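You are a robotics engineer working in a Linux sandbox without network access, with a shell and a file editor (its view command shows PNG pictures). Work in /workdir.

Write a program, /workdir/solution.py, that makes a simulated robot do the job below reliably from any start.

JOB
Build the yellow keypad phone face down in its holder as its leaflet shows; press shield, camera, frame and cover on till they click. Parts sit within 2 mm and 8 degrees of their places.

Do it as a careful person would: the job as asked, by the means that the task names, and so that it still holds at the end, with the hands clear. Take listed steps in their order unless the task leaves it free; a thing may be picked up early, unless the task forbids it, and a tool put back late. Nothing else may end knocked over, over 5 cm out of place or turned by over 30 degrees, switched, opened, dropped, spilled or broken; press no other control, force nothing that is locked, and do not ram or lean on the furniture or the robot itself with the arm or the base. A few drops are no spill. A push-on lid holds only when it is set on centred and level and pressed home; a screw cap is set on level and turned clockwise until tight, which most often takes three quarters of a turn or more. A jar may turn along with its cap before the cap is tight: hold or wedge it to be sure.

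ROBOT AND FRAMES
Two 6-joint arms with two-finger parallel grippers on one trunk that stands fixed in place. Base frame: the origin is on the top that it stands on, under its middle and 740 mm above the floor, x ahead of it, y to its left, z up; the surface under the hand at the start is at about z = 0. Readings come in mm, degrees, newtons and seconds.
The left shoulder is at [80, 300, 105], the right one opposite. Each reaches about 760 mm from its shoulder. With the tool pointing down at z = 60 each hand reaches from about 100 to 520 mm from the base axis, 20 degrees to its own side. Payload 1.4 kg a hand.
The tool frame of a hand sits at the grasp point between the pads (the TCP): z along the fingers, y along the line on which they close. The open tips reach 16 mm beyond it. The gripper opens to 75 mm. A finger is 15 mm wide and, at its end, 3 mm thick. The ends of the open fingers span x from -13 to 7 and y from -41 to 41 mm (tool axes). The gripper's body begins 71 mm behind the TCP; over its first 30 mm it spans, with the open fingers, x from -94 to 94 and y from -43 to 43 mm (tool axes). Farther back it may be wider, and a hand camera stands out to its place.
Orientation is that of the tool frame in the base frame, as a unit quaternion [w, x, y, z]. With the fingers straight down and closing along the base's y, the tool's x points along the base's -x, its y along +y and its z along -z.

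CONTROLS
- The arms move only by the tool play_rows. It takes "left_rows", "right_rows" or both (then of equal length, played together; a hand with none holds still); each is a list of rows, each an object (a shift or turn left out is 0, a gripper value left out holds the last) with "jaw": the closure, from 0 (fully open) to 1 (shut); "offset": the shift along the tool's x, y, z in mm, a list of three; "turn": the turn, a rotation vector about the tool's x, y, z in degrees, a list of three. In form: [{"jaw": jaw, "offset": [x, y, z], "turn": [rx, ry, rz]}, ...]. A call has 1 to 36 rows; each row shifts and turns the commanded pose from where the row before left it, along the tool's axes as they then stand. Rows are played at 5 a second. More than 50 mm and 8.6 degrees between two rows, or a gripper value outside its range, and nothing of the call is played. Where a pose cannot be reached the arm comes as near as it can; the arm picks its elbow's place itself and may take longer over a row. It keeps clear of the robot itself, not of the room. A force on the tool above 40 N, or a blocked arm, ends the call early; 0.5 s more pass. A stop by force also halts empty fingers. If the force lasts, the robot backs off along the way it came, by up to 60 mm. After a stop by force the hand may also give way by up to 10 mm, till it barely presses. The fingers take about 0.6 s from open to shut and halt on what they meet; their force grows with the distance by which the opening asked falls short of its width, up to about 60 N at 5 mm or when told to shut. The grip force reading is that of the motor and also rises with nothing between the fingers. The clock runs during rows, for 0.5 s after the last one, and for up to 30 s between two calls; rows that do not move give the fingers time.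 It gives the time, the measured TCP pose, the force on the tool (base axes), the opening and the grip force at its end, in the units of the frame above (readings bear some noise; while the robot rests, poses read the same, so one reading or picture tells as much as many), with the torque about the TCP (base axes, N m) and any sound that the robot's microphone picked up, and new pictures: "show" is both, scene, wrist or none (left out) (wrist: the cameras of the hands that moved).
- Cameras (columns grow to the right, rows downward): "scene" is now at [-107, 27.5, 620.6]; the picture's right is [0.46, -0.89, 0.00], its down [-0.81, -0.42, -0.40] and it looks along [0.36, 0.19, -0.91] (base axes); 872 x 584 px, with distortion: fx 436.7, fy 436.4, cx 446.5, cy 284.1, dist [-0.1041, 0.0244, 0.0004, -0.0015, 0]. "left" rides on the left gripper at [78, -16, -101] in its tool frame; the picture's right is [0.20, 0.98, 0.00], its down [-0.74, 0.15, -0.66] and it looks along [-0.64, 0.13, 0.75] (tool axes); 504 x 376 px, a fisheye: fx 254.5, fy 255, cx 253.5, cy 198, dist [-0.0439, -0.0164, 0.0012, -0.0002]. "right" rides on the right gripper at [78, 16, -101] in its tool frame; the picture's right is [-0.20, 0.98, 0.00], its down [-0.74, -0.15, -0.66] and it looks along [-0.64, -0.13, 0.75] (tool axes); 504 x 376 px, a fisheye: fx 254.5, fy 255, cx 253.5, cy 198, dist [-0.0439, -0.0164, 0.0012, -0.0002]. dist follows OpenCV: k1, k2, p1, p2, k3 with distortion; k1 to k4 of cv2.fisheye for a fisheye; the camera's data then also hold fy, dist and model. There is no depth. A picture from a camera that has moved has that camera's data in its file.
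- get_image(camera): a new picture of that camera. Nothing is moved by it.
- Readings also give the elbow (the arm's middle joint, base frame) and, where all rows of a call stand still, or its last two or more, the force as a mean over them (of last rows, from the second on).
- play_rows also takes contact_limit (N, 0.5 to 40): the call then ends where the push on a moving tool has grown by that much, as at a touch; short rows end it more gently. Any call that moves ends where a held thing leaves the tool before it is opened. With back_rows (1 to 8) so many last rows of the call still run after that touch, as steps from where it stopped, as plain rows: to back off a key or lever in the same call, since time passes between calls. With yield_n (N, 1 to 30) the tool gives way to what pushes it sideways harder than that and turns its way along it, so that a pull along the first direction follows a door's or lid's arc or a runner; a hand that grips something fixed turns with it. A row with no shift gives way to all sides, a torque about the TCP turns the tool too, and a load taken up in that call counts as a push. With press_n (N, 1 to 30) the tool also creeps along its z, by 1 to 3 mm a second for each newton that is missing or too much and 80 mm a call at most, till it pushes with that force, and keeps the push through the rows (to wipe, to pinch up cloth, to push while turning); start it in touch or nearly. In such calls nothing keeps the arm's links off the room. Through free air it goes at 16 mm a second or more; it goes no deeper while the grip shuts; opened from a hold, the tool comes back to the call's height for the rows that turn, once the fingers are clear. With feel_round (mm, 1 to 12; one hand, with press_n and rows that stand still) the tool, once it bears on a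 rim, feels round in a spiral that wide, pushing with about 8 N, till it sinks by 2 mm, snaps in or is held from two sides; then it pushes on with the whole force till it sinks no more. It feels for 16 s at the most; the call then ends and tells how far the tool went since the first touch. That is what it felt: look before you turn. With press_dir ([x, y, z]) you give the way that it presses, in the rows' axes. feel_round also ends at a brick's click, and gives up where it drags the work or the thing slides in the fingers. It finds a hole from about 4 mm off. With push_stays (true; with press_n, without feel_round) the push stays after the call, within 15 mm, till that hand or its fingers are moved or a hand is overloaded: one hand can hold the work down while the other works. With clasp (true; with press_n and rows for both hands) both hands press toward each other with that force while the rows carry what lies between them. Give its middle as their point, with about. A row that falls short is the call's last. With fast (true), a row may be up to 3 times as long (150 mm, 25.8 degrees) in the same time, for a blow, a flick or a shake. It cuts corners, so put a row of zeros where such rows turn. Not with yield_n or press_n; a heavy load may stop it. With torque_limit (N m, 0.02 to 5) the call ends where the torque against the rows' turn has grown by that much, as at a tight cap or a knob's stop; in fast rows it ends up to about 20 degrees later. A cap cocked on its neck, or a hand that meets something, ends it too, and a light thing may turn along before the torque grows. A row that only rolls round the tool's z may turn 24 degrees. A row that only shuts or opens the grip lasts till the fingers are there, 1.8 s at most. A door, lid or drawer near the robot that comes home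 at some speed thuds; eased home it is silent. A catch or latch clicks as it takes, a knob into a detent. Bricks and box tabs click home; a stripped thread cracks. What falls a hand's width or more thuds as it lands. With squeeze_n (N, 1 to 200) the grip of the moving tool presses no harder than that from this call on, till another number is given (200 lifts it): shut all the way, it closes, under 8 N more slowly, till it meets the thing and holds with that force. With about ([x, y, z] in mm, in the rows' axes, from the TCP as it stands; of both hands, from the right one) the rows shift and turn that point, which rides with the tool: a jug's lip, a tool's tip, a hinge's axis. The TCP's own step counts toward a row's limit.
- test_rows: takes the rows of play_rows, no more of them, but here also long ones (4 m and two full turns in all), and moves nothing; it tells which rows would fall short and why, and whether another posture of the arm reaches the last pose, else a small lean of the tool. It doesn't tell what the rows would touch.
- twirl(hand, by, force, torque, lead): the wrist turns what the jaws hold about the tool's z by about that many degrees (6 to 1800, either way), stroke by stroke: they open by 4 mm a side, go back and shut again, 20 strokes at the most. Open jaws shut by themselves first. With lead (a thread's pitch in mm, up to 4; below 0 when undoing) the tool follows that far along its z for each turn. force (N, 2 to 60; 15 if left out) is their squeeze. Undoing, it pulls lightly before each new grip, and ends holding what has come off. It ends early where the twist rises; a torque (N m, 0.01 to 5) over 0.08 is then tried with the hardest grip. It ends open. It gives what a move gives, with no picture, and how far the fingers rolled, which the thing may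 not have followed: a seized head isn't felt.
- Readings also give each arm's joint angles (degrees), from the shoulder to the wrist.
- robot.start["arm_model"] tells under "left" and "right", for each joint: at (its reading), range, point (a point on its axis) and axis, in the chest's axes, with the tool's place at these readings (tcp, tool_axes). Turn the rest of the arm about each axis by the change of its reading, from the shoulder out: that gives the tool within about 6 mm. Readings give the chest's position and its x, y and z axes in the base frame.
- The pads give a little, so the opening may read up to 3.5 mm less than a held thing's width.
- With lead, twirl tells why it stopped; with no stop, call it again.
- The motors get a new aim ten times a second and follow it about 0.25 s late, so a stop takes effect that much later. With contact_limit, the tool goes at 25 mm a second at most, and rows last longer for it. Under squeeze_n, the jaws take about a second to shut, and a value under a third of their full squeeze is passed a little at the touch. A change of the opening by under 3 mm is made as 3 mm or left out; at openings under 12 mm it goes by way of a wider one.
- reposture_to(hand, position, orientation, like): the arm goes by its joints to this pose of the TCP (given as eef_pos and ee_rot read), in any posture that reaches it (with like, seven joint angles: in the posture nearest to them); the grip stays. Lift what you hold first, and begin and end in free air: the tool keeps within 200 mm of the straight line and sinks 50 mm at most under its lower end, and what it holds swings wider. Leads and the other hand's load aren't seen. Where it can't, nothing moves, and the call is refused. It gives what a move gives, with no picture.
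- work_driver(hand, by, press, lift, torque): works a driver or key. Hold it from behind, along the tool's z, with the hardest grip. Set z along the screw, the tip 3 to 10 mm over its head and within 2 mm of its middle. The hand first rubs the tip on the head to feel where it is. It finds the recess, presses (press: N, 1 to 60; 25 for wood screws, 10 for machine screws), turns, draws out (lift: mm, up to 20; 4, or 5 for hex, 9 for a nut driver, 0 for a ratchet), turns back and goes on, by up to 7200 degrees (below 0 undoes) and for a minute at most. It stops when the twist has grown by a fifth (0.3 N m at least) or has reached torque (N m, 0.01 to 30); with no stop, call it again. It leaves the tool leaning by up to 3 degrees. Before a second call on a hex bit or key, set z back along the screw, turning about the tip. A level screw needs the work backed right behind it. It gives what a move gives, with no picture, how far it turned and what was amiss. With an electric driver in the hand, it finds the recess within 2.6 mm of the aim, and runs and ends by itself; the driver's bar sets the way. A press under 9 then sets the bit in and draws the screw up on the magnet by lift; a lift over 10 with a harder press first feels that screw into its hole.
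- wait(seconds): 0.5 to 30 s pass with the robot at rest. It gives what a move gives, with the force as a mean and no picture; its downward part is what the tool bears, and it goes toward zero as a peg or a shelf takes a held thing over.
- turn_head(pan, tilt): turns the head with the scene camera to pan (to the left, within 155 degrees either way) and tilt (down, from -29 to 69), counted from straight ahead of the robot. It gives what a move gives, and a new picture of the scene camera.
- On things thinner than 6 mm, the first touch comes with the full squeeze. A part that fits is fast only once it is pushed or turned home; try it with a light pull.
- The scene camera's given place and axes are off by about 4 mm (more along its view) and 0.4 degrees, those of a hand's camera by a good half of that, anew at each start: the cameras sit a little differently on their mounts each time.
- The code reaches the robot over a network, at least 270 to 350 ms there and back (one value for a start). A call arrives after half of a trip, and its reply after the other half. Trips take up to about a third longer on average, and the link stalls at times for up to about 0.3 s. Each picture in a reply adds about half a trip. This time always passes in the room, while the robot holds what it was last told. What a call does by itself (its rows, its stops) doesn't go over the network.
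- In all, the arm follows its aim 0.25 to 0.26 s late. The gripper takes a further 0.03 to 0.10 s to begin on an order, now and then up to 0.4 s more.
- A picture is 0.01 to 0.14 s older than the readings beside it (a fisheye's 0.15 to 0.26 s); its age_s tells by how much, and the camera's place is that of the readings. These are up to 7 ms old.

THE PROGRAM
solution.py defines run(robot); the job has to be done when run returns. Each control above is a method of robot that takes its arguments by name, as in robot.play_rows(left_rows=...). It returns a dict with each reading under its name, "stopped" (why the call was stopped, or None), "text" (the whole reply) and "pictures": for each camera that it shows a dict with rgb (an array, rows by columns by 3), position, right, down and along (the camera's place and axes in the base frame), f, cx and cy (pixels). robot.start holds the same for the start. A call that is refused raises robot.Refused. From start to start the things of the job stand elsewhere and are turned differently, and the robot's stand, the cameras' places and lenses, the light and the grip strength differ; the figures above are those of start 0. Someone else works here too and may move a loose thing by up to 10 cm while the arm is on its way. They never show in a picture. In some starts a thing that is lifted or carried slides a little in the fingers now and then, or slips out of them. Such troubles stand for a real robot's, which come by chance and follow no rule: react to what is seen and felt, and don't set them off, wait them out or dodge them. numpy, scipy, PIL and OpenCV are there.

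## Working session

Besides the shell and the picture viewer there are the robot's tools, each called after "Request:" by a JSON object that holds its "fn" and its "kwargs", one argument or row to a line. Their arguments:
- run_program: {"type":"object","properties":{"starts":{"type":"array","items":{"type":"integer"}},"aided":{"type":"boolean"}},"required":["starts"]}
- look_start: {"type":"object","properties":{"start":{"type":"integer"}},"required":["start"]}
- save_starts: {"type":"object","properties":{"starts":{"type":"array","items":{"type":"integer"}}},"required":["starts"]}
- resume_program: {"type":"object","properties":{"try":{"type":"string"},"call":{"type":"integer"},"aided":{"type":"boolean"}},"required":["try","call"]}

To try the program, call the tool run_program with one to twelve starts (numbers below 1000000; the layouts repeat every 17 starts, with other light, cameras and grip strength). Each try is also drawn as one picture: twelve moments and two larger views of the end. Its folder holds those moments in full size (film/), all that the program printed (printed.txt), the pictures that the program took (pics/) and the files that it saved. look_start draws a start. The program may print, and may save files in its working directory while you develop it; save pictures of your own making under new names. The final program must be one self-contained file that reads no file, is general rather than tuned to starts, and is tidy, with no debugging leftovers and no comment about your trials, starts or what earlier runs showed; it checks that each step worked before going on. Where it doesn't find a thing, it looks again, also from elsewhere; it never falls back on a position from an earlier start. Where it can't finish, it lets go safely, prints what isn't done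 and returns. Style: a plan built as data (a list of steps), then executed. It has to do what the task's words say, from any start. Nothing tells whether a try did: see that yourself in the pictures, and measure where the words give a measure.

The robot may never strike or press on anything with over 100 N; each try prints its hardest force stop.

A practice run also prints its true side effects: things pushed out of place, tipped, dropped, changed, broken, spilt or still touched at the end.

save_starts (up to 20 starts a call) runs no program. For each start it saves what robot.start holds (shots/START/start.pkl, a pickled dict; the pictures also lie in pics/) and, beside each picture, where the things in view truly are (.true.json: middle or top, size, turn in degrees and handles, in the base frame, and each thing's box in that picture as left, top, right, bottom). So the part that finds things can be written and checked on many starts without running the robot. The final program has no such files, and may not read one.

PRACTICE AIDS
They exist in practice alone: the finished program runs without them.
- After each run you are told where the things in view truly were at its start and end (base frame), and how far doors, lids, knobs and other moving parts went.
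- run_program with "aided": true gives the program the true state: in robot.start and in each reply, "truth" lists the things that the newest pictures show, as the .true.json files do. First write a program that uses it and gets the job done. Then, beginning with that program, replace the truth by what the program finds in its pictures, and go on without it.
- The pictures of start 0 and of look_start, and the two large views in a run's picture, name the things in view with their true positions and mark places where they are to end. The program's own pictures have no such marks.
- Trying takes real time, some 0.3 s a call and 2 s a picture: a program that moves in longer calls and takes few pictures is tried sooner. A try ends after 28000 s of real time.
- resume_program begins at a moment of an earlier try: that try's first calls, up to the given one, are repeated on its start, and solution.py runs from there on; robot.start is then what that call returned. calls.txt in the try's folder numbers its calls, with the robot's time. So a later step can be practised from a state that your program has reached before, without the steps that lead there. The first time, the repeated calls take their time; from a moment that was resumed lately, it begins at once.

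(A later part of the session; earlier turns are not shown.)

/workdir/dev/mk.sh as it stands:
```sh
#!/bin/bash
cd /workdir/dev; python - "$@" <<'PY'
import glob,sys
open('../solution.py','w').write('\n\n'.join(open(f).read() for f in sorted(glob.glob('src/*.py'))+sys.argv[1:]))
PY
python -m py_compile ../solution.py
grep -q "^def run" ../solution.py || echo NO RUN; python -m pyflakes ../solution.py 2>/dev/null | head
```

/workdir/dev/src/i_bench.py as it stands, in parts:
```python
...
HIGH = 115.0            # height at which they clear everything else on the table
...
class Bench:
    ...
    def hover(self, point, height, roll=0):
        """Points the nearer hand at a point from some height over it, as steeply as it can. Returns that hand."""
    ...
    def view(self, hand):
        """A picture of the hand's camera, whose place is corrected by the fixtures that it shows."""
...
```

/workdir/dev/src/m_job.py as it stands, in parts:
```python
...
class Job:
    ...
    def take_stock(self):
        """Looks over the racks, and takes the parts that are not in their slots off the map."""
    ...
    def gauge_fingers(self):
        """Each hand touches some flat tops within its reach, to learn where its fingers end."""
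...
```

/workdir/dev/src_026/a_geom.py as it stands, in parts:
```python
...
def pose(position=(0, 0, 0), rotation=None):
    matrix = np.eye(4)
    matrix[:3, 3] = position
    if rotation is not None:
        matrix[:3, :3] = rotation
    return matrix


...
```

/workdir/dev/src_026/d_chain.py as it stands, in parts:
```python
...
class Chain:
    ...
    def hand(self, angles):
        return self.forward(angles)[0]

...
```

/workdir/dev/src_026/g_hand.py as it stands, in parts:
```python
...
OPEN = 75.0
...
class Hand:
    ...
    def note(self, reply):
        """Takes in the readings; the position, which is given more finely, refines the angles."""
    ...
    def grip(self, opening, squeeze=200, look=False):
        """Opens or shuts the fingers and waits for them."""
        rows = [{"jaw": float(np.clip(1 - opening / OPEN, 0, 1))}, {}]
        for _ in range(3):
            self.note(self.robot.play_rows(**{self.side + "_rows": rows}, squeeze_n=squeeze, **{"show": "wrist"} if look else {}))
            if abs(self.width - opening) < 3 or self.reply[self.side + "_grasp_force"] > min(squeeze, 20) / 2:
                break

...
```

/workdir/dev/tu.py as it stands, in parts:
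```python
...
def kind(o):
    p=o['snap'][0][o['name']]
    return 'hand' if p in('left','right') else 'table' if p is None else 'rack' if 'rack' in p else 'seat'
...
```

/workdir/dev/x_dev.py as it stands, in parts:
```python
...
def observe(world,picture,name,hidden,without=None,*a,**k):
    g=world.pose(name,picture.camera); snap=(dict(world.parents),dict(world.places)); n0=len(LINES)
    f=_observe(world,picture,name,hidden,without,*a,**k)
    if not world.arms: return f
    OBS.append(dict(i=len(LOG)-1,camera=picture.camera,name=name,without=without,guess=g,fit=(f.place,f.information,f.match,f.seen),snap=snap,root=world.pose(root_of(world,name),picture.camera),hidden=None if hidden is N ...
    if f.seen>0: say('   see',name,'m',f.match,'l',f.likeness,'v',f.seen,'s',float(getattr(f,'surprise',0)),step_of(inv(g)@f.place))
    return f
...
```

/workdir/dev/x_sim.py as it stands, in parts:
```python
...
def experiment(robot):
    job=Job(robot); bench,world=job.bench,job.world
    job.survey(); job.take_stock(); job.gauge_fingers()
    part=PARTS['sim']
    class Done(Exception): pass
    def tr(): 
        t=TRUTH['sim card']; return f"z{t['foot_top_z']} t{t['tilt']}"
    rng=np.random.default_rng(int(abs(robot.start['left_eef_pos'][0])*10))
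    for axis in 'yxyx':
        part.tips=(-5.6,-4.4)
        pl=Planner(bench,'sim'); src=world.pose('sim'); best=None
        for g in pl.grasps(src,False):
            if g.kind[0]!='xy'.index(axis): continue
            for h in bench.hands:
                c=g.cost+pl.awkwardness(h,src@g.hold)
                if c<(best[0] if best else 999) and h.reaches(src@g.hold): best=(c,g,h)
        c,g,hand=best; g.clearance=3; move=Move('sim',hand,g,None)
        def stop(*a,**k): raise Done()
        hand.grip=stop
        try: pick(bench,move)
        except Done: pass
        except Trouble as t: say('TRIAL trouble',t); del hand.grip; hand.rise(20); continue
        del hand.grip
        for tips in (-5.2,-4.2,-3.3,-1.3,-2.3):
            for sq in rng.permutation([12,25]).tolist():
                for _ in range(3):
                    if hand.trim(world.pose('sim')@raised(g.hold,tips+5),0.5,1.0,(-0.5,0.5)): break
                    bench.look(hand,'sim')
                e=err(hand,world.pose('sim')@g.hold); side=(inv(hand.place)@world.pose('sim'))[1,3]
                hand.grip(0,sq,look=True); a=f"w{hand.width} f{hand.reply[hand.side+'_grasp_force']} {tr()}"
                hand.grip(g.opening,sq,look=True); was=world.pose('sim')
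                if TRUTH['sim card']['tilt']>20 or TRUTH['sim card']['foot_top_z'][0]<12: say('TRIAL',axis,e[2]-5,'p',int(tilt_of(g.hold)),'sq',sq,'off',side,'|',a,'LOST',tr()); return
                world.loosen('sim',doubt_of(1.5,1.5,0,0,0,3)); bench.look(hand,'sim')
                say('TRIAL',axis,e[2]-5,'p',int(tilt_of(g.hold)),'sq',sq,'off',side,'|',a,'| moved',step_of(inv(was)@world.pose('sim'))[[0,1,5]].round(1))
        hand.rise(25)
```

Request:
{"fn": "run_program", "kwargs": {
  "starts": [4,26,29,1],
  "aided": true
}}

```text
start 4: the program ran to its end; ended at 212 s after 78 calls; force stops 0; side effects: none; picture: runs/031_start4/film.png
truly, at the start (base frame, mm): front shell middle [368.0, 91.0, 18.0], turned -92.0 degrees; rubber keypad middle [202.0, -132.0, 16.0], turned -87.0 degrees; display module middle [135.0, -206.0, 5.0], turned 100.0 degrees; blue earpiece middle [183.0, -210.0, 15.0], turned -87.0 degrees; circuit board middle [371.0, 177.0, 15.0], turned -92.0 degrees; torch lamp middle [485.0, -22.0, 2.0], turned -89.0 degrees; vibration motor middle [333.0, -203.0, 16.0], turned -87.0 degrees; ringer speaker middle [373.0, -201.0, 15.0], turned -87.0 degrees; sim card middle [411.0, -200.0, 13.0], turned -87.0 degrees; green battery middle [370.0, -125.0, 16.0], turned -87.0 degrees; shield can middle [483.0, -122.0, 2.0], turned 33.0 degrees; square camera middle [258.0, -206.0, 15.0], turned -87.0 degrees; inner frame middle [374.0, 263.0, 18.0], turned -92.0 degrees; battery cover middle [377.0, 349.0, 17.0], turned -92.0 degrees; zoom lens middle [330.0, -372.0, 48.0], turned -90.0 degrees; housing rack middle [373.0, 220.0, 7.0], turned -92.0 degrees
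truly, at the end (base frame, mm): front shell middle [368.0, 91.0, 18.0], turned -92.0 degrees; rubber keypad middle [202.0, -132.0, 16.0], turned -87.0 degrees; display module middle [135.0, -206.0, 5.0], turned 100.0 degrees; blue earpiece middle [183.0, -210.0, 15.0], turned -87.0 degrees; circuit board middle [371.0, 177.0, 15.0], turned -92.0 degrees; torch lamp middle [485.0, -22.0, 2.0], turned -89.0 degrees; vibration motor middle [333.0, -203.0, 16.0], turned -87.0 degrees; ringer speaker middle [373.0, -201.0, 15.0], turned -87.0 degrees; sim card middle [406.0, -184.0, 11.0], turned -85.0 degrees; green battery middle [370.0, -125.0, 16.0], turned -87.0 degrees; shield can middle [483.0, -122.0, 2.0], turned 33.0 degrees; square camera middle [258.0, -207.0, 15.0], turned -87.0 degrees; inner frame middle [374.0, 263.0, 18.0], turned -92.0 degrees; battery cover middle [377.0, 349.0, 17.0], turned -92.0 degrees; small parts rack middle [293.0, -163.0, 7.0], turned -87.0 degrees; clamp nut middle [315.0, -305.0, 12.0], turned -90.0 degrees
calls 79 troubles -1

start 26: the program ran to its end; ended at 144 s after 49 calls; force stops 0; side effects: none; picture: runs/031_start26/film.png
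truly, at the start (base frame, mm): front shell middle [411.0, 99.0, 18.0], turned -86.0 degrees; rubber keypad middle [174.0, -121.0, 16.0], turned -93.0 degrees; display module middle [224.0, 34.0, 2.0], turned -152.0 degrees; blue earpiece middle [149.0, -197.0, 15.0], turned -93.0 degrees; circuit board middle [405.0, 185.0, 15.0], turned -86.0 degrees; torch lamp middle [445.0, -80.0, 2.0], turned 87.0 degrees; vibration motor middle [299.0, -203.0, 16.0], turned -93.0 degrees; ringer speaker middle [338.0, -205.0, 15.0], turned -93.0 degrees; sim card middle [376.0, -207.0, 13.0], turned -93.0 degrees; green battery middle [342.0, -128.0, 16.0], turned -93.0 degrees; shield can middle [486.0, -42.0, 2.0], turned 74.0 degrees; square camera middle [224.0, -200.0, 15.0], turned -93.0 degrees; inner frame middle [398.0, 271.0, 18.0], turned -86.0 degrees; battery cover middle [392.0, 357.0, 17.0], turned -86.0 degrees; housing rack middle [402.0, 228.0, 7.0], turned -86.0 degrees; zoom lens middle [330.0, -372.0, 48.0], turned -90.0 degrees
truly, at the end (base frame, mm): front shell middle [411.0, 99.0, 18.0], turned -86.0 degrees; rubber keypad middle [174.0, -121.0, 16.0], turned -92.0 degrees; display module middle [224.0, 34.0, 2.0], turned -152.0 degrees; blue earpiece middle [149.0, -197.0, 15.0], turned -92.0 degrees; circuit board middle [405.0, 185.0, 15.0], turned -86.0 degrees; torch lamp middle [445.0, -80.0, 2.0], turned 87.0 degrees; vibration motor middle [299.0, -203.0, 16.0], turned -92.0 degrees; ringer speaker middle [338.0, -205.0, 15.0], turned -92.0 degrees; sim card middle [379.0, -206.0, 13.0], turned -92.0 degrees; green battery middle [342.0, -128.0, 16.0], turned -92.0 degrees; shield can middle [486.0, -42.0, 2.0], turned 74.0 degrees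; square camera middle [224.0, -200.0, 15.0], turned -92.0 degrees; inner frame middle [398.0, 271.0, 18.0], turned -86.0 degrees; battery cover middle [392.0, 357.0, 17.0], turned -86.0 degrees; clamp nut middle [315.0, -305.0, 12.0], turned -90.0 degrees; small parts rack middle [262.0, -160.0, 7.0], turned -93.0 degrees
calls 50 troubles 0

start 29: the program ran to its end; ended at 314 s after 121 calls; force stops 0; side effects: key sim is still touched; key sim does not stay where it was left; picture: runs/031_start29/film.png
truly, at the start (base frame, mm): front shell middle [248.0, -8.0, 18.0], turned -87.0 degrees; rubber keypad middle [275.0, -230.0, 16.0], turned -90.0 degrees; display module middle [414.0, -402.0, 2.0], turned 174.0 degrees; blue earpiece middle [253.0, -307.0, 15.0], turned -90.0 degrees; circuit board middle [244.0, 77.0, 15.0], turned -87.0 degrees; torch lamp middle [169.0, -113.0, 2.0], turned 22.0 degrees; vibration motor middle [403.0, -307.0, 16.0], turned -90.0 degrees; ringer speaker middle [443.0, -307.0, 15.0], turned -90.0 degrees; sim card middle [481.0, -307.0, 13.0], turned -90.0 degrees; green battery middle [443.0, -230.0, 16.0], turned -90.0 degrees; shield can middle [445.0, -92.0, 2.0], turned -63.0 degrees; square camera middle [328.0, -307.0, 15.0], turned -90.0 degrees; inner frame middle [239.0, 163.0, 18.0], turned -87.0 degrees; battery cover middle [235.0, 249.0, 17.0], turned -87.0 degrees; small parts rack middle [365.0, -265.0, 7.0], turned -90.0 degrees; sim tray packet middle [305.0, 375.0, 14.0], turned -15.0 degrees
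truly, at the end (base frame, mm): front shell middle [248.0, -8.0, 18.0], turned -87.0 degrees; rubber keypad middle [275.0, -230.0, 16.0], turned -90.0 degrees; display module middle [414.0, -402.0, 2.0], turned 174.0 degrees; blue earpiece middle [253.0, -307.0, 15.0], turned -90.0 degrees; circuit board middle [244.0, 78.0, 15.0], turned -87.0 degrees; torch lamp middle [169.0, -113.0, 2.0], turned 22.0 degrees; vibration motor middle [403.0, -308.0, 16.0], turned -90.0 degrees; ringer speaker middle [443.0, -308.0, 15.0], turned -90.0 degrees; sim card middle [482.0, -301.0, 20.0], turned 89.0 degrees; green battery middle [443.0, -231.0, 16.0], turned -90.0 degrees; shield can middle [445.0, -92.0, 2.0], turned -63.0 degrees; square camera middle [328.0, -307.0, 15.0], turned -90.0 degrees; inner frame middle [239.0, 163.0, 18.0], turned -87.0 degrees; battery cover middle [235.0, 249.0, 17.0], turned -87.0 degrees; small parts rack middle [365.0, -266.0, 7.0], turned -90.0 degrees; solder paste middle [535.0, -465.0, 20.0], turned -90.0 degrees
calls 122 troubles 0

start 1: the program ran to its end; ended at 320 s after 131 calls; force stops 0; side effects: none; picture: runs/031_start1/film.png
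truly, at the start (base frame, mm): front shell middle [387.0, 94.0, 18.0], turned -84.0 degrees; rubber keypad middle [184.0, -143.0, 16.0], turned -94.0 degrees; display module middle [455.0, -30.0, 6.0], turned -140.0 degrees; blue earpiece middle [156.0, -218.0, 15.0], turned -94.0 degrees; circuit board middle [378.0, 179.0, 15.0], turned -84.0 degrees; torch lamp middle [347.0, -212.0, 8.0], turned -12.0 degrees; vibration motor middle [306.0, -228.0, 16.0], turned -94.0 degrees; ringer speaker middle [346.0, -231.0, 15.0], turned -94.0 degrees; sim card middle [384.0, -233.0, 13.0], turned -94.0 degrees; green battery middle [351.0, -154.0, 16.0], turned -94.0 degrees; shield can middle [230.0, 27.0, 2.0], turned 141.0 degrees; square camera middle [231.0, -223.0, 15.0], turned -94.0 degrees; inner frame middle [369.0, 265.0, 18.0], turned -84.0 degrees; battery cover middle [361.0, 351.0, 17.0], turned -84.0 degrees; zoom lens middle [330.0, -372.0, 48.0], turned -90.0 degrees; housing rack middle [374.0, 222.0, 7.0], turned -84.0 degrees
truly, at the end (base frame, mm): front shell middle [387.0, 94.0, 18.0], turned -84.0 degrees; rubber keypad middle [184.0, -143.0, 16.0], turned -94.0 degrees; display module middle [455.0, -30.0, 6.0], turned -140.0 degrees; blue earpiece middle [157.0, -218.0, 15.0], turned -94.0 degrees; circuit board middle [378.0, 180.0, 15.0], turned -84.0 degrees; torch lamp middle [348.0, -212.0, 8.0], turned -12.0 degrees; vibration motor middle [306.0, -228.0, 16.0], turned -94.0 degrees; ringer speaker middle [346.0, -231.0, 15.0], turned -94.0 degrees; sim card middle [387.0, -236.0, 6.0], turned -101.0 degrees; green battery middle [351.0, -154.0, 16.0], turned -94.0 degrees; shield can middle [230.0, 27.0, 2.0], turned 141.0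 degrees; square camera middle [232.0, -223.0, 15.0], turned -94.0 degrees; inner frame middle [369.0, 265.0, 18.0], turned -84.0 degrees; battery cover middle [361.0, 351.0, 17.0], turned -84.0 degrees; clamp nut middle [315.0, -305.0, 12.0], turned -90.0 degrees; small parts rack middle [271.0, -184.0, 7.0], turned -94.0 degrees
calls 132 troubles -1
```

```bash
cd /workdir/runs; for s in 4 26 29 1; do grep TRIAL 031_start$s/lines.txt | cut -d' ' -f3- | sed "s/\.0\([],]\)/\1/g; s/$/ s$s/"; done | sort -k1,1 -k2,2n
```

```text
x -5.32 p 0 sq 12 off -0.17 | w24.3 f11.6 z[13, 16] t4 | moved [-0.1  0.  -0.3] s1
x -5.29 p 0 sq 25 off 0.01 | w24.3 f23.8 z[13, 15] t3 | moved [ 0.  -0.1 -0.1] s1
x -4.89 p 0 sq 12 off 0.10 | w0.0 f10.9 z[7, 16] t19 LOST z[6, 16] t21 s4
x -4.89 p 10 sq 25 off -0.65 | w23.2 f23.5 z[13, 20] t15 | moved [-0.9  0.1 -0.3] s29
x -4.72 p 10 sq 12 off -0.22 | w24.4 f10.6 z[14, 16] t3 | moved [-0.2  0.2 -1.2] s29
x -4.51 p 10 sq 25 off 0.78 | w23.8 f24.5 z[13, 17] t7 | moved [ 0.7 -0.1 -0.1] s29
x -4.50 p 10 sq 12 off 0.75 | w24.0 f11.1 z[13, 17] t7 | moved [0.7 0.2 0.1] s29
x -4.22 p 10 sq 25 off 0.50 | w24.2 f24.6 z[13, 16] t5 | moved [0.5 0.6 0.1] s29
x -3.93 p 0 sq 12 off 0.69 | w23.7 f14.7 z[13, 20] t15 | moved [1.1 0.1 0.4] s1
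x -3.37 p 0 sq 12 off -0.18 | w24.0 f12.9 z[13, 15] t2 | moved [-0.3 -0.3 -0.2] s1
x -3.21 p 0 sq 25 off 0.75 | w24.0 f23.1 z[13, 14] t1 | moved [ 0.7 -0.  -0.3] s1
x -3.02 p 0 sq 25 off 0.34 | w24.3 f24.2 z[15, 16] t2 | moved [ 0.1  0.1 -1.9] s1
x -2.55 p 10 sq 25 off 0.86 | w18.6 f24.5 z[13, 35] t119 LOST z[13, 28] t146 s29
x -2.53 p 10 sq 12 off 0.00 | w24.4 f8.4 z[13, 15] t3 | moved [ 0.1 -0.   0.2] s29
x -1.93 p 0 sq 12 off -0.11 | w24.0 f11.0 z[12, 18] t11 | moved [-0.4  5.2 -4.2] s1
x -1.82 p 0 sq 12 off 0.05 | w24.3 f13.5 z[13, 14] t0 | moved [ 0.   0.1 -0.5] s1
x -1.80 p 10 sq 25 off -0.01 | w24.0 f23.9 z[13, 14] t0 | moved [-0.1 -0.  -0.1] s29
x -1.78 p 0 sq 25 off 0.05 | w24.0 f23.9 z[16, 17] t1 | moved [ 0.  -0.1 -0.4] s1
x -1.71 p 0 sq 25 off 0.73 | w24.0 f23.3 z[15, 17] t3 | moved [ 0.6 -3.6 -0.6] s1
x -0.67 p 10 sq 12 off 0.44 | w24.4 f8.7 z[16, 18] t2 | moved [ 0.3 -0.3 -0.2] s29
y -5.65 p 0 sq 25 off 0.06 | w14.3 f23.4 z[13, 14] t0 | moved [ 0.1  0.1 -0.2] s4
y -5.45 p 0 sq 25 off 0.85 | w14.2 f25.6 z[13, 14] t1 | moved [ 0.1  1.2 -0.1] s29
y -5.37 p 0 sq 12 off 0.35 | w14.6 f15.7 z[13, 15] t3 | moved [-0.1  0.1 -0.4] s4
y -5.28 p 0 sq 25 off 0.42 | w0.0 f26.3 z[6, 7] t0 LOST z[6, 7] t0 s1
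y -5.10 p 0 sq 12 off 2.98 | w14.6 f13.6 z[13, 14] t0 | moved [-0.3  1.3  0.2] s4
y -5.08 p 0 sq 12 off -0.21 | w14.6 f11.5 z[13, 14] t1 | moved [-0.1 -0.6  0.3] s29
y -4.95 p 0 sq 12 off 0.22 | w14.1 f15.0 z[13, 16] t6 | moved [ 0.1  0.7 -0.2] s26
y -4.93 p 0 sq 12 off 0.41 | w14.1 f15.0 z[13, 15] t6 | moved [-0.2  0.3  0.1] s1
y -4.93 p 0 sq 25 off -0.20 | w14.4 f22.8 z[13, 14] t0 | moved [-0.1 -0.   0.2] s1
y -4.74 p 0 sq 25 off -0.23 | w14.3 f23.6 z[13, 15] t5 | moved [-0.1  0.1  0.1] s4
y -4.70 p 0 sq 25 off 0.29 | w14.3 f21.3 z[13, 14] t0 | moved [0.  0.4 0.1] s26
y -4.67 p 0 sq 12 off 0.32 | w14.4 f13.3 z[13, 14] t1 | moved [-0.1 -0.   0. ] s29
y -4.59 p 0 sq 25 off 0.04 | w14.3 f22.3 z[13, 14] t0 | moved [-0.1  0.1  0.1] s26
y -4.57 p 0 sq 12 off 0.06 | w14.5 f15.0 z[13, 14] t0 | moved [-0.2 -0.   0.1] s26
y -4.51 p 0 sq 25 off -0.49 | w14.4 f22.6 z[13, 15] t4 | moved [-0.1  0.2  0.4] s1
y -4.48 p 0 sq 12 off -0.10 | w14.4 f11.9 z[13, 16] t7 | moved [0.  0.2 0. ] s1
y -3.92 p 0 sq 25 off -1.51 | w14.4 f24.5 z[14, 15] t1 | moved [-0.  -1.4 -0. ] s29
y -3.79 p 0 sq 12 off 0.20 | w14.5 f10.8 z[13, 15] t3 | moved [ 0.1 -0.4 -0.1] s26
y -3.72 p 0 sq 25 off 0.20 | w14.4 f25.6 z[13, 14] t0 | moved [0.1 0.2 0.2] s29
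y -3.67 p 0 sq 12 off 0.00 | w14.4 f10.7 z[14, 16] t6 | moved [ 0.1 -0.3 -0.1] s29
y -3.67 p 0 sq 25 off 0.16 | w14.4 f19.8 z[13, 14] t1 | moved [-0.1  0.3 -0.1] s1
y -3.59 p 0 sq 12 off -0.30 | w13.8 f13.6 z[12, 17] t14 | moved [-0.3 -1.  -0.1] s1
y -3.26 p 0 sq 25 off 0.55 | w14.1 f21.8 z[13, 14] t178 LOST z[13, 14] t180 s26
y -3.24 p 0 sq 12 off 0.20 | w14.3 f15.3 z[13, 14] t1 | moved [-0.1  0.1 -0.6] s4
y -3.19 p 0 sq 25 off 0.82 | w14.0 f22.7 z[13, 15] t5 | moved [-4.8 -4.8  0.8] s4
y -3.08 p 0 sq 25 off -0.08 | w14.1 f22.1 z[13, 15] t4 | moved [0.  0.5 0. ] s1
y -2.94 p 0 sq 25 off 0.65 | w13.8 f22.6 z[13, 16] t7 | moved [-0.  -0.4  0.4] s4
y -2.69 p 0 sq 12 off 0.28 | w14.1 f14.5 z[13, 16] t7 | moved [-0.2  0.3  0.3] s1
y -2.39 p 0 sq 12 off -0.67 | w14.3 f12.8 z[13, 14] t0 | moved [-0.3  1.2 -0.8] s4
y -2.26 p 0 sq 25 off 0.12 | w14.0 f25.8 z[13, 14] t0 | moved [ 0.1  0.1 -0.2] s29
y -2.13 p 0 sq 12 off 0.85 | w14.4 f11.1 z[13, 14] t0 | moved [-0.1  0.7  0. ] s29
y -1.76 p 0 sq 12 off 0.38 | w14.3 f13.5 z[13, 15] t5 | moved [-0.1  0.2 -0.1] s4
y -1.66 p 0 sq 25 off -0.41 | w14.1 f22.5 z[13, 15] t3 | moved [ 0.1 -0.5  0.2] s1
y -1.60 p 0 sq 25 off 0.19 | w14.0 f23.2 z[14, 14] t0 | moved [-0.1 -0.3  0.3] s4
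y -1.42 p 0 sq 25 off 0.62 | w14.0 f25.3 z[13, 15] t4 | moved [-0.1  0.3  0.4] s29
y -1.28 p 0 sq 12 off 0.45 | w14.1 f12.4 z[13, 14] t0 | moved [ 0.2  0.3 -0.3] s1
y -0.85 p 0 sq 12 off 0.87 | w14.4 f10.4 z[13, 15] t3 | moved [-0.1  0.5 -0.1] s29
```

```bash
cd /workdir/dev; python - <<'E'
s=open('x_sim.py').read()
s=s.replace("part.tips=(-5.6,-4.4)","part.tips=(-3.0,-1.8)").replace("job.take_stock(); job.gauge_fingers()","observe(world,bench.view(bench.hover(world.pose('sim')[:3,3],HIGH)),'sim',None)").replace("CAP=300","CAP=330")
s=s.replace("for tips in (-5.2,-4.2,-3.3,-1.3,-2.3):","for tips in (-5,)*5:").replace("rng.permutation([12,25])","rng.permutation([0.3,1.0])")
s=s.replace("""                hand.grip(0,sq,look=True); a=""","""                W=part.size[g.kind[0]]
                def jaw(o,**k): hand.note(robot.play_rows(**{hand.side+'_rows':[{'jaw':1-o/OPEN},{}]},squeeze_n=200,**k))
                jaw(W-sq+3.2); w0=hand.width-(W-sq+3.2); jaw(W-sq,show='wrist'); a0=f"e{w0:.1f} w{hand.width} f{hand.reply[hand.side+'_grasp_force']} {tr()} > "
                hand.grip(0,12,look=True); a=a0+""")
s=s.replace("e[2]-5","e[2]")
open('x_sim.py','w').write(s)
E
./mk.sh x_dev.py x_sim.py
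```

```text
(no output)
```

Request:
{"fn": "run_program", "kwargs": {
  "starts": [4,26,29,1],
  "aided": true
}}

```text
start 4: the program ran to its end; ended at 45 s after 17 calls; force stops 0; side effects: key sim is still touched; picture: runs/032_start4/film.png
truly, at the start (base frame, mm): front shell middle [368.0, 91.0, 18.0], turned -92.0 degrees; rubber keypad middle [202.0, -132.0, 16.0], turned -87.0 degrees; display module middle [135.0, -206.0, 5.0], turned 100.0 degrees; blue earpiece middle [183.0, -210.0, 15.0], turned -87.0 degrees; circuit board middle [371.0, 177.0, 15.0], turned -92.0 degrees; torch lamp middle [485.0, -22.0, 2.0], turned -89.0 degrees; vibration motor middle [333.0, -203.0, 16.0], turned -87.0 degrees; ringer speaker middle [373.0, -201.0, 15.0], turned -87.0 degrees; sim card middle [411.0, -200.0, 13.0], turned -87.0 degrees; green battery middle [370.0, -125.0, 16.0], turned -87.0 degrees; shield can middle [483.0, -122.0, 2.0], turned 33.0 degrees; square camera middle [258.0, -206.0, 15.0], turned -87.0 degrees; inner frame middle [374.0, 263.0, 18.0], turned -92.0 degrees; battery cover middle [377.0, 349.0, 17.0], turned -92.0 degrees; zoom lens middle [330.0, -372.0, 48.0], turned -90.0 degrees; housing rack middle [373.0, 220.0, 7.0], turned -92.0 degrees
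truly, at the end (base frame, mm): front shell middle [368.0, 91.0, 18.0], turned -92.0 degrees; rubber keypad middle [202.0, -132.0, 16.0], turned -87.0 degrees; display module middle [135.0, -206.0, 5.0], turned 100.0 degrees; blue earpiece middle [183.0, -210.0, 15.0], turned -87.0 degrees; circuit board middle [371.0, 177.0, 15.0], turned -92.0 degrees; vibration motor middle [333.0, -203.0, 16.0], turned -87.0 degrees; ringer speaker middle [373.0, -201.0, 15.0], turned -87.0 degrees; sim card middle [411.0, -200.0, 13.0], turned -88.0 degrees; green battery middle [370.0, -125.0, 16.0], turned -87.0 degrees; shield can middle [483.0, -122.0, 2.0], turned 33.0 degrees; square camera middle [258.0, -206.0, 15.0], turned -87.0 degrees; inner frame middle [374.0, 263.0, 18.0], turned -92.0 degrees; battery cover middle [377.0, 349.0, 17.0], turned -92.0 degrees; small parts rack middle [293.0, -163.0, 7.0], turned -87.0 degrees; clamp nut middle [315.0, -305.0, 12.0], turned -90.0 degrees; sim tray packet middle [305.0, 475.0, 14.0], turned -15.0 degrees
^^^^^^^^^^^^^^^^^^^^^^^^^^^^^^^^^^^^^^^^^^^^^^^^^^^^^^^^^^^^^^^^
  File "solution.py", line 2228, in f
    t0=time.time(); o=getattr(s._r,n)(**k); WALL.append(time.time()-t0); LOG.append((n,k,slim(o))); s._t(o); return o
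                      ~~~~~~~~~~~~~~~^^^^^
    return self._answer()
           ~~~~~~~~~~~~^^
Refused: 0.3 is not a number from 1 to 200

calls 17 troubles -1

start 26: the program ran to its end; ended at 49 s after 19 calls; force stops 0; side effects: key sim is still touched; picture: runs/032_start26/film.png
truly, at the start (base frame, mm): front shell middle [411.0, 99.0, 18.0], turned -86.0 degrees; rubber keypad middle [174.0, -121.0, 16.0], turned -93.0 degrees; display module middle [224.0, 34.0, 2.0], turned -152.0 degrees; blue earpiece middle [149.0, -197.0, 15.0], turned -93.0 degrees; circuit board middle [405.0, 185.0, 15.0], turned -86.0 degrees; torch lamp middle [445.0, -80.0, 2.0], turned 87.0 degrees; vibration motor middle [299.0, -203.0, 16.0], turned -93.0 degrees; ringer speaker middle [338.0, -205.0, 15.0], turned -93.0 degrees; sim card middle [376.0, -207.0, 13.0], turned -93.0 degrees; green battery middle [342.0, -128.0, 16.0], turned -93.0 degrees; shield can middle [486.0, -42.0, 2.0], turned 74.0 degrees; square camera middle [224.0, -200.0, 15.0], turned -93.0 degrees; inner frame middle [398.0, 271.0, 18.0], turned -86.0 degrees; battery cover middle [392.0, 357.0, 17.0], turned -86.0 degrees; housing rack middle [402.0, 228.0, 7.0], turned -86.0 degrees; zoom lens middle [330.0, -372.0, 48.0], turned -90.0 degrees
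truly, at the end (base frame, mm): front shell middle [411.0, 99.0, 18.0], turned -86.0 degrees; rubber keypad middle [174.0, -121.0, 16.0], turned -93.0 degrees; display module middle [224.0, 34.0, 2.0], turned -152.0 degrees; blue earpiece middle [149.0, -197.0, 15.0], turned -93.0 degrees; circuit board middle [405.0, 185.0, 15.0], turned -86.0 degrees; vibration motor middle [299.0, -203.0, 16.0], turned -93.0 degrees; ringer speaker middle [338.0, -205.0, 15.0], turned -93.0 degrees; sim card middle [376.0, -206.0, 14.0], turned -93.0 degrees; green battery middle [342.0, -128.0, 16.0], turned -93.0 degrees; shield can middle [486.0, -42.0, 2.0], turned 74.0 degrees; square camera middle [224.0, -200.0, 15.0], turned -93.0 degrees; inner frame middle [398.0, 271.0, 18.0], turned -86.0 degrees; battery cover middle [392.0, 357.0, 17.0], turned -86.0 degrees; clamp nut middle [315.0, -305.0, 12.0], turned -90.0 degrees; small parts rack middle [262.0, -160.0, 7.0], turned -93.0 degrees; sim tray packet middle [305.0, 475.0, 14.0], turned -15.0 degrees
^^^^^^^^^^^^^^^^^^^^^^^^^^^^^^^^^^^^^^^^^^^^^^^^^^^^^^^^^^^^^^^^
  File "solution.py", line 2228, in f
    t0=time.time(); o=getattr(s._r,n)(**k); WALL.append(time.time()-t0); LOG.append((n,k,slim(o))); s._t(o); return o
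                      ~~~~~~~~~~~~~~~^^^^^
    return self._answer()
           ~~~~~~~~~~~~^^
Refused: 0.3 is not a number from 1 to 200

calls 19 troubles -1

start 29: the program ran to its end; ended at 51 s after 20 calls; force stops 0; side effects: key sim is still touched; picture: runs/032_start29/film.png
truly, at the start (base frame, mm): front shell middle [248.0, -8.0, 18.0], turned -87.0 degrees; rubber keypad middle [275.0, -230.0, 16.0], turned -90.0 degrees; display module middle [414.0, -402.0, 2.0], turned 174.0 degrees; blue earpiece middle [253.0, -307.0, 15.0], turned -90.0 degrees; circuit board middle [244.0, 77.0, 15.0], turned -87.0 degrees; torch lamp middle [169.0, -113.0, 2.0], turned 22.0 degrees; vibration motor middle [403.0, -307.0, 16.0], turned -90.0 degrees; ringer speaker middle [443.0, -307.0, 15.0], turned -90.0 degrees; sim card middle [481.0, -307.0, 13.0], turned -90.0 degrees; green battery middle [443.0, -230.0, 16.0], turned -90.0 degrees; shield can middle [445.0, -92.0, 2.0], turned -63.0 degrees; square camera middle [328.0, -307.0, 15.0], turned -90.0 degrees; inner frame middle [239.0, 163.0, 18.0], turned -87.0 degrees; battery cover middle [235.0, 249.0, 17.0], turned -87.0 degrees; small parts rack middle [365.0, -265.0, 7.0], turned -90.0 degrees; sim tray packet middle [305.0, 375.0, 14.0], turned -15.0 degrees
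truly, at the end (base frame, mm): front shell middle [248.0, -8.0, 18.0], turned -87.0 degrees; rubber keypad middle [275.0, -230.0, 16.0], turned -90.0 degrees; display module middle [414.0, -402.0, 2.0], turned 174.0 degrees; blue earpiece middle [253.0, -307.0, 15.0], turned -90.0 degrees; circuit board middle [244.0, 77.0, 15.0], turned -87.0 degrees; torch lamp middle [169.0, -113.0, 2.0], turned 22.0 degrees; vibration motor middle [403.0, -307.0, 16.0], turned -90.0 degrees; ringer speaker middle [443.0, -307.0, 15.0], turned -90.0 degrees; sim card middle [482.0, -307.0, 14.0], turned -90.0 degrees; green battery middle [443.0, -230.0, 16.0], turned -90.0 degrees; shield can middle [445.0, -92.0, 2.0], turned -63.0 degrees; square camera middle [328.0, -307.0, 15.0], turned -90.0 degrees; inner frame middle [239.0, 163.0, 18.0], turned -87.0 degrees; battery cover middle [235.0, 249.0, 17.0], turned -87.0 degrees; small parts rack middle [365.0, -265.0, 7.0], turned -90.0 degrees; solder paste middle [535.0, -465.0, 20.0], turned -90.0 degrees
^^^^^^^^^^^^^^^^^^^^^^^^^^^^^^^^^^^^^^^^^^^^^^^^^^^^^^^^^^^^^^^^
  File "solution.py", line 2228, in f
    t0=time.time(); o=getattr(s._r,n)(**k); WALL.append(time.time()-t0); LOG.append((n,k,slim(o))); s._t(o); return o
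                      ~~~~~~~~~~~~~~~^^^^^
    return self._answer()
           ~~~~~~~~~~~~^^
Refused: 0.3 is not a number from 1 to 200

calls 20 troubles -1

start 1: the program ran to its end; ended at 45 s after 17 calls; force stops 0; side effects: key sim is still touched; picture: runs/032_start1/film.png
truly, at the start (base frame, mm): front shell middle [387.0, 94.0, 18.0], turned -84.0 degrees; rubber keypad middle [184.0, -143.0, 16.0], turned -94.0 degrees; display module middle [455.0, -30.0, 6.0], turned -140.0 degrees; blue earpiece middle [156.0, -218.0, 15.0], turned -94.0 degrees; circuit board middle [378.0, 179.0, 15.0], turned -84.0 degrees; torch lamp middle [347.0, -212.0, 8.0], turned -12.0 degrees; vibration motor middle [306.0, -228.0, 16.0], turned -94.0 degrees; ringer speaker middle [346.0, -231.0, 15.0], turned -94.0 degrees; sim card middle [384.0, -233.0, 13.0], turned -94.0 degrees; green battery middle [351.0, -154.0, 16.0], turned -94.0 degrees; shield can middle [230.0, 27.0, 2.0], turned 141.0 degrees; square camera middle [231.0, -223.0, 15.0], turned -94.0 degrees; inner frame middle [369.0, 265.0, 18.0], turned -84.0 degrees; battery cover middle [361.0, 351.0, 17.0], turned -84.0 degrees; zoom lens middle [330.0, -372.0, 48.0], turned -90.0 degrees; housing rack middle [374.0, 222.0, 7.0], turned -84.0 degrees
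truly, at the end (base frame, mm): front shell middle [387.0, 94.0, 18.0], turned -84.0 degrees; rubber keypad middle [184.0, -143.0, 16.0], turned -94.0 degrees; display module middle [455.0, -30.0, 6.0], turned -140.0 degrees; blue earpiece middle [156.0, -218.0, 15.0], turned -94.0 degrees; circuit board middle [378.0, 179.0, 15.0], turned -84.0 degrees; torch lamp middle [347.0, -212.0, 8.0], turned -12.0 degrees; vibration motor middle [306.0, -228.0, 16.0], turned -94.0 degrees; ringer speaker middle [346.0, -231.0, 15.0], turned -94.0 degrees; sim card middle [384.0, -233.0, 15.0], turned -94.0 degrees; green battery middle [351.0, -154.0, 16.0], turned -94.0 degrees; shield can middle [230.0, 27.0, 2.0], turned 141.0 degrees; square camera middle [231.0, -223.0, 15.0], turned -94.0 degrees; inner frame middle [369.0, 265.0, 18.0], turned -84.0 degrees; battery cover middle [361.0, 351.0, 17.0], turned -84.0 degrees; clamp nut middle [315.0, -305.0, 12.0], turned -90.0 degrees; small parts rack middle [271.0, -184.0, 7.0], turned -94.0 degrees
^^^^^^^^^^^^^^^^^^^^^^^^^^^^^^^^^^^^^^^^^^^^^^^^^^^^^^^^^^^^^^^^
  File "solution.py", line 2228, in f
    t0=time.time(); o=getattr(s._r,n)(**k); WALL.append(time.time()-t0); LOG.append((n,k,slim(o))); s._t(o); return o
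                      ~~~~~~~~~~~~~~~^^^^^
    return self._answer()
           ~~~~~~~~~~~~^^
Refused: 0.3 is not a number from 1 to 200

calls 17 troubles -1
```

```bash
cd /workdir/runs; for s in 4 26 29 1; do grep TRIAL 032_start$s/lines.txt | cut -d' ' -f3- | sed "s/\.0\([],]\)/\1/g; s/$/ s$s/" | awk '{$2="";$3="";$4="";$5="";print}' | sed 's/| moved.*\]//; s/  */ /g'; done | sort -s -k1,2
```

```text
y 1.00 off 0.11 | e0.0 w14.4 f1.0 z[13, 18] t17 > w13.6 f11.7 z[13, 18] t17 s29
```

```bash
cd /workdir/dev; sed -i 's/hand.grip(g.opening,sq,look=True)/hand.grip(g.opening,look=True)/' x_sim.py; ./mk.sh x_dev.py x_sim.py
```

```text
(no output)
```

Request:
{"fn": "run_program", "kwargs": {
  "starts": [4,26,1],
  "aided": true
}}

```text
start 4: the program ran to its end; ended at 422 s after 224 calls; force stops 0; side effects: none; picture: runs/033_start4/film.png
truly, at the start (base frame, mm): front shell middle [368.0, 91.0, 18.0], turned -92.0 degrees; rubber keypad middle [202.0, -132.0, 16.0], turned -87.0 degrees; display module middle [135.0, -206.0, 5.0], turned 100.0 degrees; blue earpiece middle [183.0, -210.0, 15.0], turned -87.0 degrees; circuit board middle [371.0, 177.0, 15.0], turned -92.0 degrees; torch lamp middle [485.0, -22.0, 2.0], turned -89.0 degrees; vibration motor middle [333.0, -203.0, 16.0], turned -87.0 degrees; ringer speaker middle [373.0, -201.0, 15.0], turned -87.0 degrees; sim card middle [411.0, -200.0, 13.0], turned -87.0 degrees; green battery middle [370.0, -125.0, 16.0], turned -87.0 degrees; shield can middle [483.0, -122.0, 2.0], turned 33.0 degrees; square camera middle [258.0, -206.0, 15.0], turned -87.0 degrees; inner frame middle [374.0, 263.0, 18.0], turned -92.0 degrees; battery cover middle [377.0,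 349.0, 17.0], turned -92.0 degrees; zoom lens middle [330.0, -372.0, 48.0], turned -90.0 degrees; housing rack middle [373.0, 220.0, 7.0], turned -92.0 degrees
truly, at the end (base frame, mm): front shell middle [368.0, 91.0, 18.0], turned -92.0 degrees; rubber keypad middle [202.0, -132.0, 16.0], turned -88.0 degrees; display module middle [135.0, -206.0, 5.0], turned 100.0 degrees; blue earpiece middle [183.0, -210.0, 15.0], turned -88.0 degrees; circuit board middle [371.0, 177.0, 15.0], turned -92.0 degrees; torch lamp middle [485.0, -22.0, 2.0], turned -89.0 degrees; vibration motor middle [333.0, -203.0, 16.0], turned -88.0 degrees; ringer speaker middle [373.0, -202.0, 15.0], turned -88.0 degrees; sim card middle [410.0, -201.0, 13.0], turned -90.0 degrees; green battery middle [370.0, -125.0, 16.0], turned -88.0 degrees; shield can middle [483.0, -122.0, 2.0], turned 33.0 degrees; square camera middle [258.0, -207.0, 15.0], turned -88.0 degrees; inner frame middle [374.0, 263.0, 18.0], turned -92.0 degrees; battery cover middle [377.0, 349.0, 17.0], turned -92.0 degrees; small parts rack middle [293.0, -163.0, 7.0], turned -88.0 degrees; clamp nut middle [315.0, -305.0, 12.0], turned -90.0 degrees
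calls 225 troubles -1

start 26: the program ran to its end; ended at 358 s after 195 calls; force stops 0; side effects: none; picture: runs/033_start26/film.png
truly, at the start (base frame, mm): front shell middle [411.0, 99.0, 18.0], turned -86.0 degrees; rubber keypad middle [174.0, -121.0, 16.0], turned -93.0 degrees; display module middle [224.0, 34.0, 2.0], turned -152.0 degrees; blue earpiece middle [149.0, -197.0, 15.0], turned -93.0 degrees; circuit board middle [405.0, 185.0, 15.0], turned -86.0 degrees; torch lamp middle [445.0, -80.0, 2.0], turned 87.0 degrees; vibration motor middle [299.0, -203.0, 16.0], turned -93.0 degrees; ringer speaker middle [338.0, -205.0, 15.0], turned -93.0 degrees; sim card middle [376.0, -207.0, 13.0], turned -93.0 degrees; green battery middle [342.0, -128.0, 16.0], turned -93.0 degrees; shield can middle [486.0, -42.0, 2.0], turned 74.0 degrees; square camera middle [224.0, -200.0, 15.0], turned -93.0 degrees; inner frame middle [398.0, 271.0, 18.0], turned -86.0 degrees; battery cover middle [392.0, 357.0, 17.0], turned -86.0 degrees; housing rack middle [402.0, 228.0, 7.0], turned -86.0 degrees; zoom lens middle [330.0, -372.0, 48.0], turned -90.0 degrees
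truly, at the end (base frame, mm): front shell middle [411.0, 99.0, 18.0], turned -86.0 degrees; rubber keypad middle [174.0, -121.0, 16.0], turned -93.0 degrees; display module middle [224.0, 34.0, 2.0], turned -152.0 degrees; blue earpiece middle [149.0, -197.0, 15.0], turned -93.0 degrees; circuit board middle [405.0, 185.0, 15.0], turned -86.0 degrees; torch lamp middle [445.0, -80.0, 2.0], turned 87.0 degrees; vibration motor middle [299.0, -203.0, 16.0], turned -93.0 degrees; ringer speaker middle [338.0, -205.0, 15.0], turned -93.0 degrees; sim card middle [376.0, -207.0, 13.0], turned -93.0 degrees; green battery middle [342.0, -128.0, 16.0], turned -93.0 degrees; shield can middle [486.0, -42.0, 2.0], turned 74.0 degrees; square camera middle [224.0, -200.0, 15.0], turned -93.0 degrees; inner frame middle [398.0, 271.0, 18.0], turned -86.0 degrees; battery cover middle [392.0, 357.0, 17.0], turned -86.0 degrees; clamp nut middle [315.0, -305.0, 12.0], turned -90.0 degrees; small parts rack middle [262.0, -160.0, 7.0], turned -93.0 degrees
calls 196 troubles -1

start 1: the program ran to its end; ended at 375 s after 208 calls; force stops 0; side effects: none; picture: runs/033_start1/film.png
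truly, at the start (base frame, mm): front shell middle [387.0, 94.0, 18.0], turned -84.0 degrees; rubber keypad middle [184.0, -143.0, 16.0], turned -94.0 degrees; display module middle [455.0, -30.0, 6.0], turned -140.0 degrees; blue earpiece middle [156.0, -218.0, 15.0], turned -94.0 degrees; circuit board middle [378.0, 179.0, 15.0], turned -84.0 degrees; torch lamp middle [347.0, -212.0, 8.0], turned -12.0 degrees; vibration motor middle [306.0, -228.0, 16.0], turned -94.0 degrees; ringer speaker middle [346.0, -231.0, 15.0], turned -94.0 degrees; sim card middle [384.0, -233.0, 13.0], turned -94.0 degrees; green battery middle [351.0, -154.0, 16.0], turned -94.0 degrees; shield can middle [230.0, 27.0, 2.0], turned 141.0 degrees; square camera middle [231.0, -223.0, 15.0], turned -94.0 degrees; inner frame middle [369.0, 265.0, 18.0], turned -84.0 degrees; battery cover middle [361.0, 351.0, 17.0], turned -84.0 degrees; zoom lens middle [330.0, -372.0, 48.0], turned -90.0 degrees; housing rack middle [374.0, 222.0, 7.0], turned -84.0 degrees
truly, at the end (base frame, mm): front shell middle [387.0, 94.0, 18.0], turned -84.0 degrees; rubber keypad middle [184.0, -143.0, 16.0], turned -94.0 degrees; display module middle [455.0, -30.0, 6.0], turned -140.0 degrees; blue earpiece middle [156.0, -218.0, 15.0], turned -94.0 degrees; circuit board middle [378.0, 179.0, 15.0], turned -84.0 degrees; torch lamp middle [347.0, -212.0, 8.0], turned -12.0 degrees; vibration motor middle [306.0, -228.0, 16.0], turned -94.0 degrees; ringer speaker middle [346.0, -231.0, 15.0], turned -94.0 degrees; sim card middle [384.0, -234.0, 13.0], turned -96.0 degrees; green battery middle [351.0, -154.0, 16.0], turned -94.0 degrees; shield can middle [230.0, 27.0, 2.0], turned 141.0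 degrees; square camera middle [231.0, -223.0, 15.0], turned -94.0 degrees; inner frame middle [369.0, 265.0, 18.0], turned -84.0 degrees; battery cover middle [361.0, 351.0, 17.0], turned -84.0 degrees; clamp nut middle [315.0, -305.0, 12.0], turned -90.0 degrees; small parts rack middle [271.0, -184.0, 7.0], turned -94.0 degrees
calls 209 troubles -1
```

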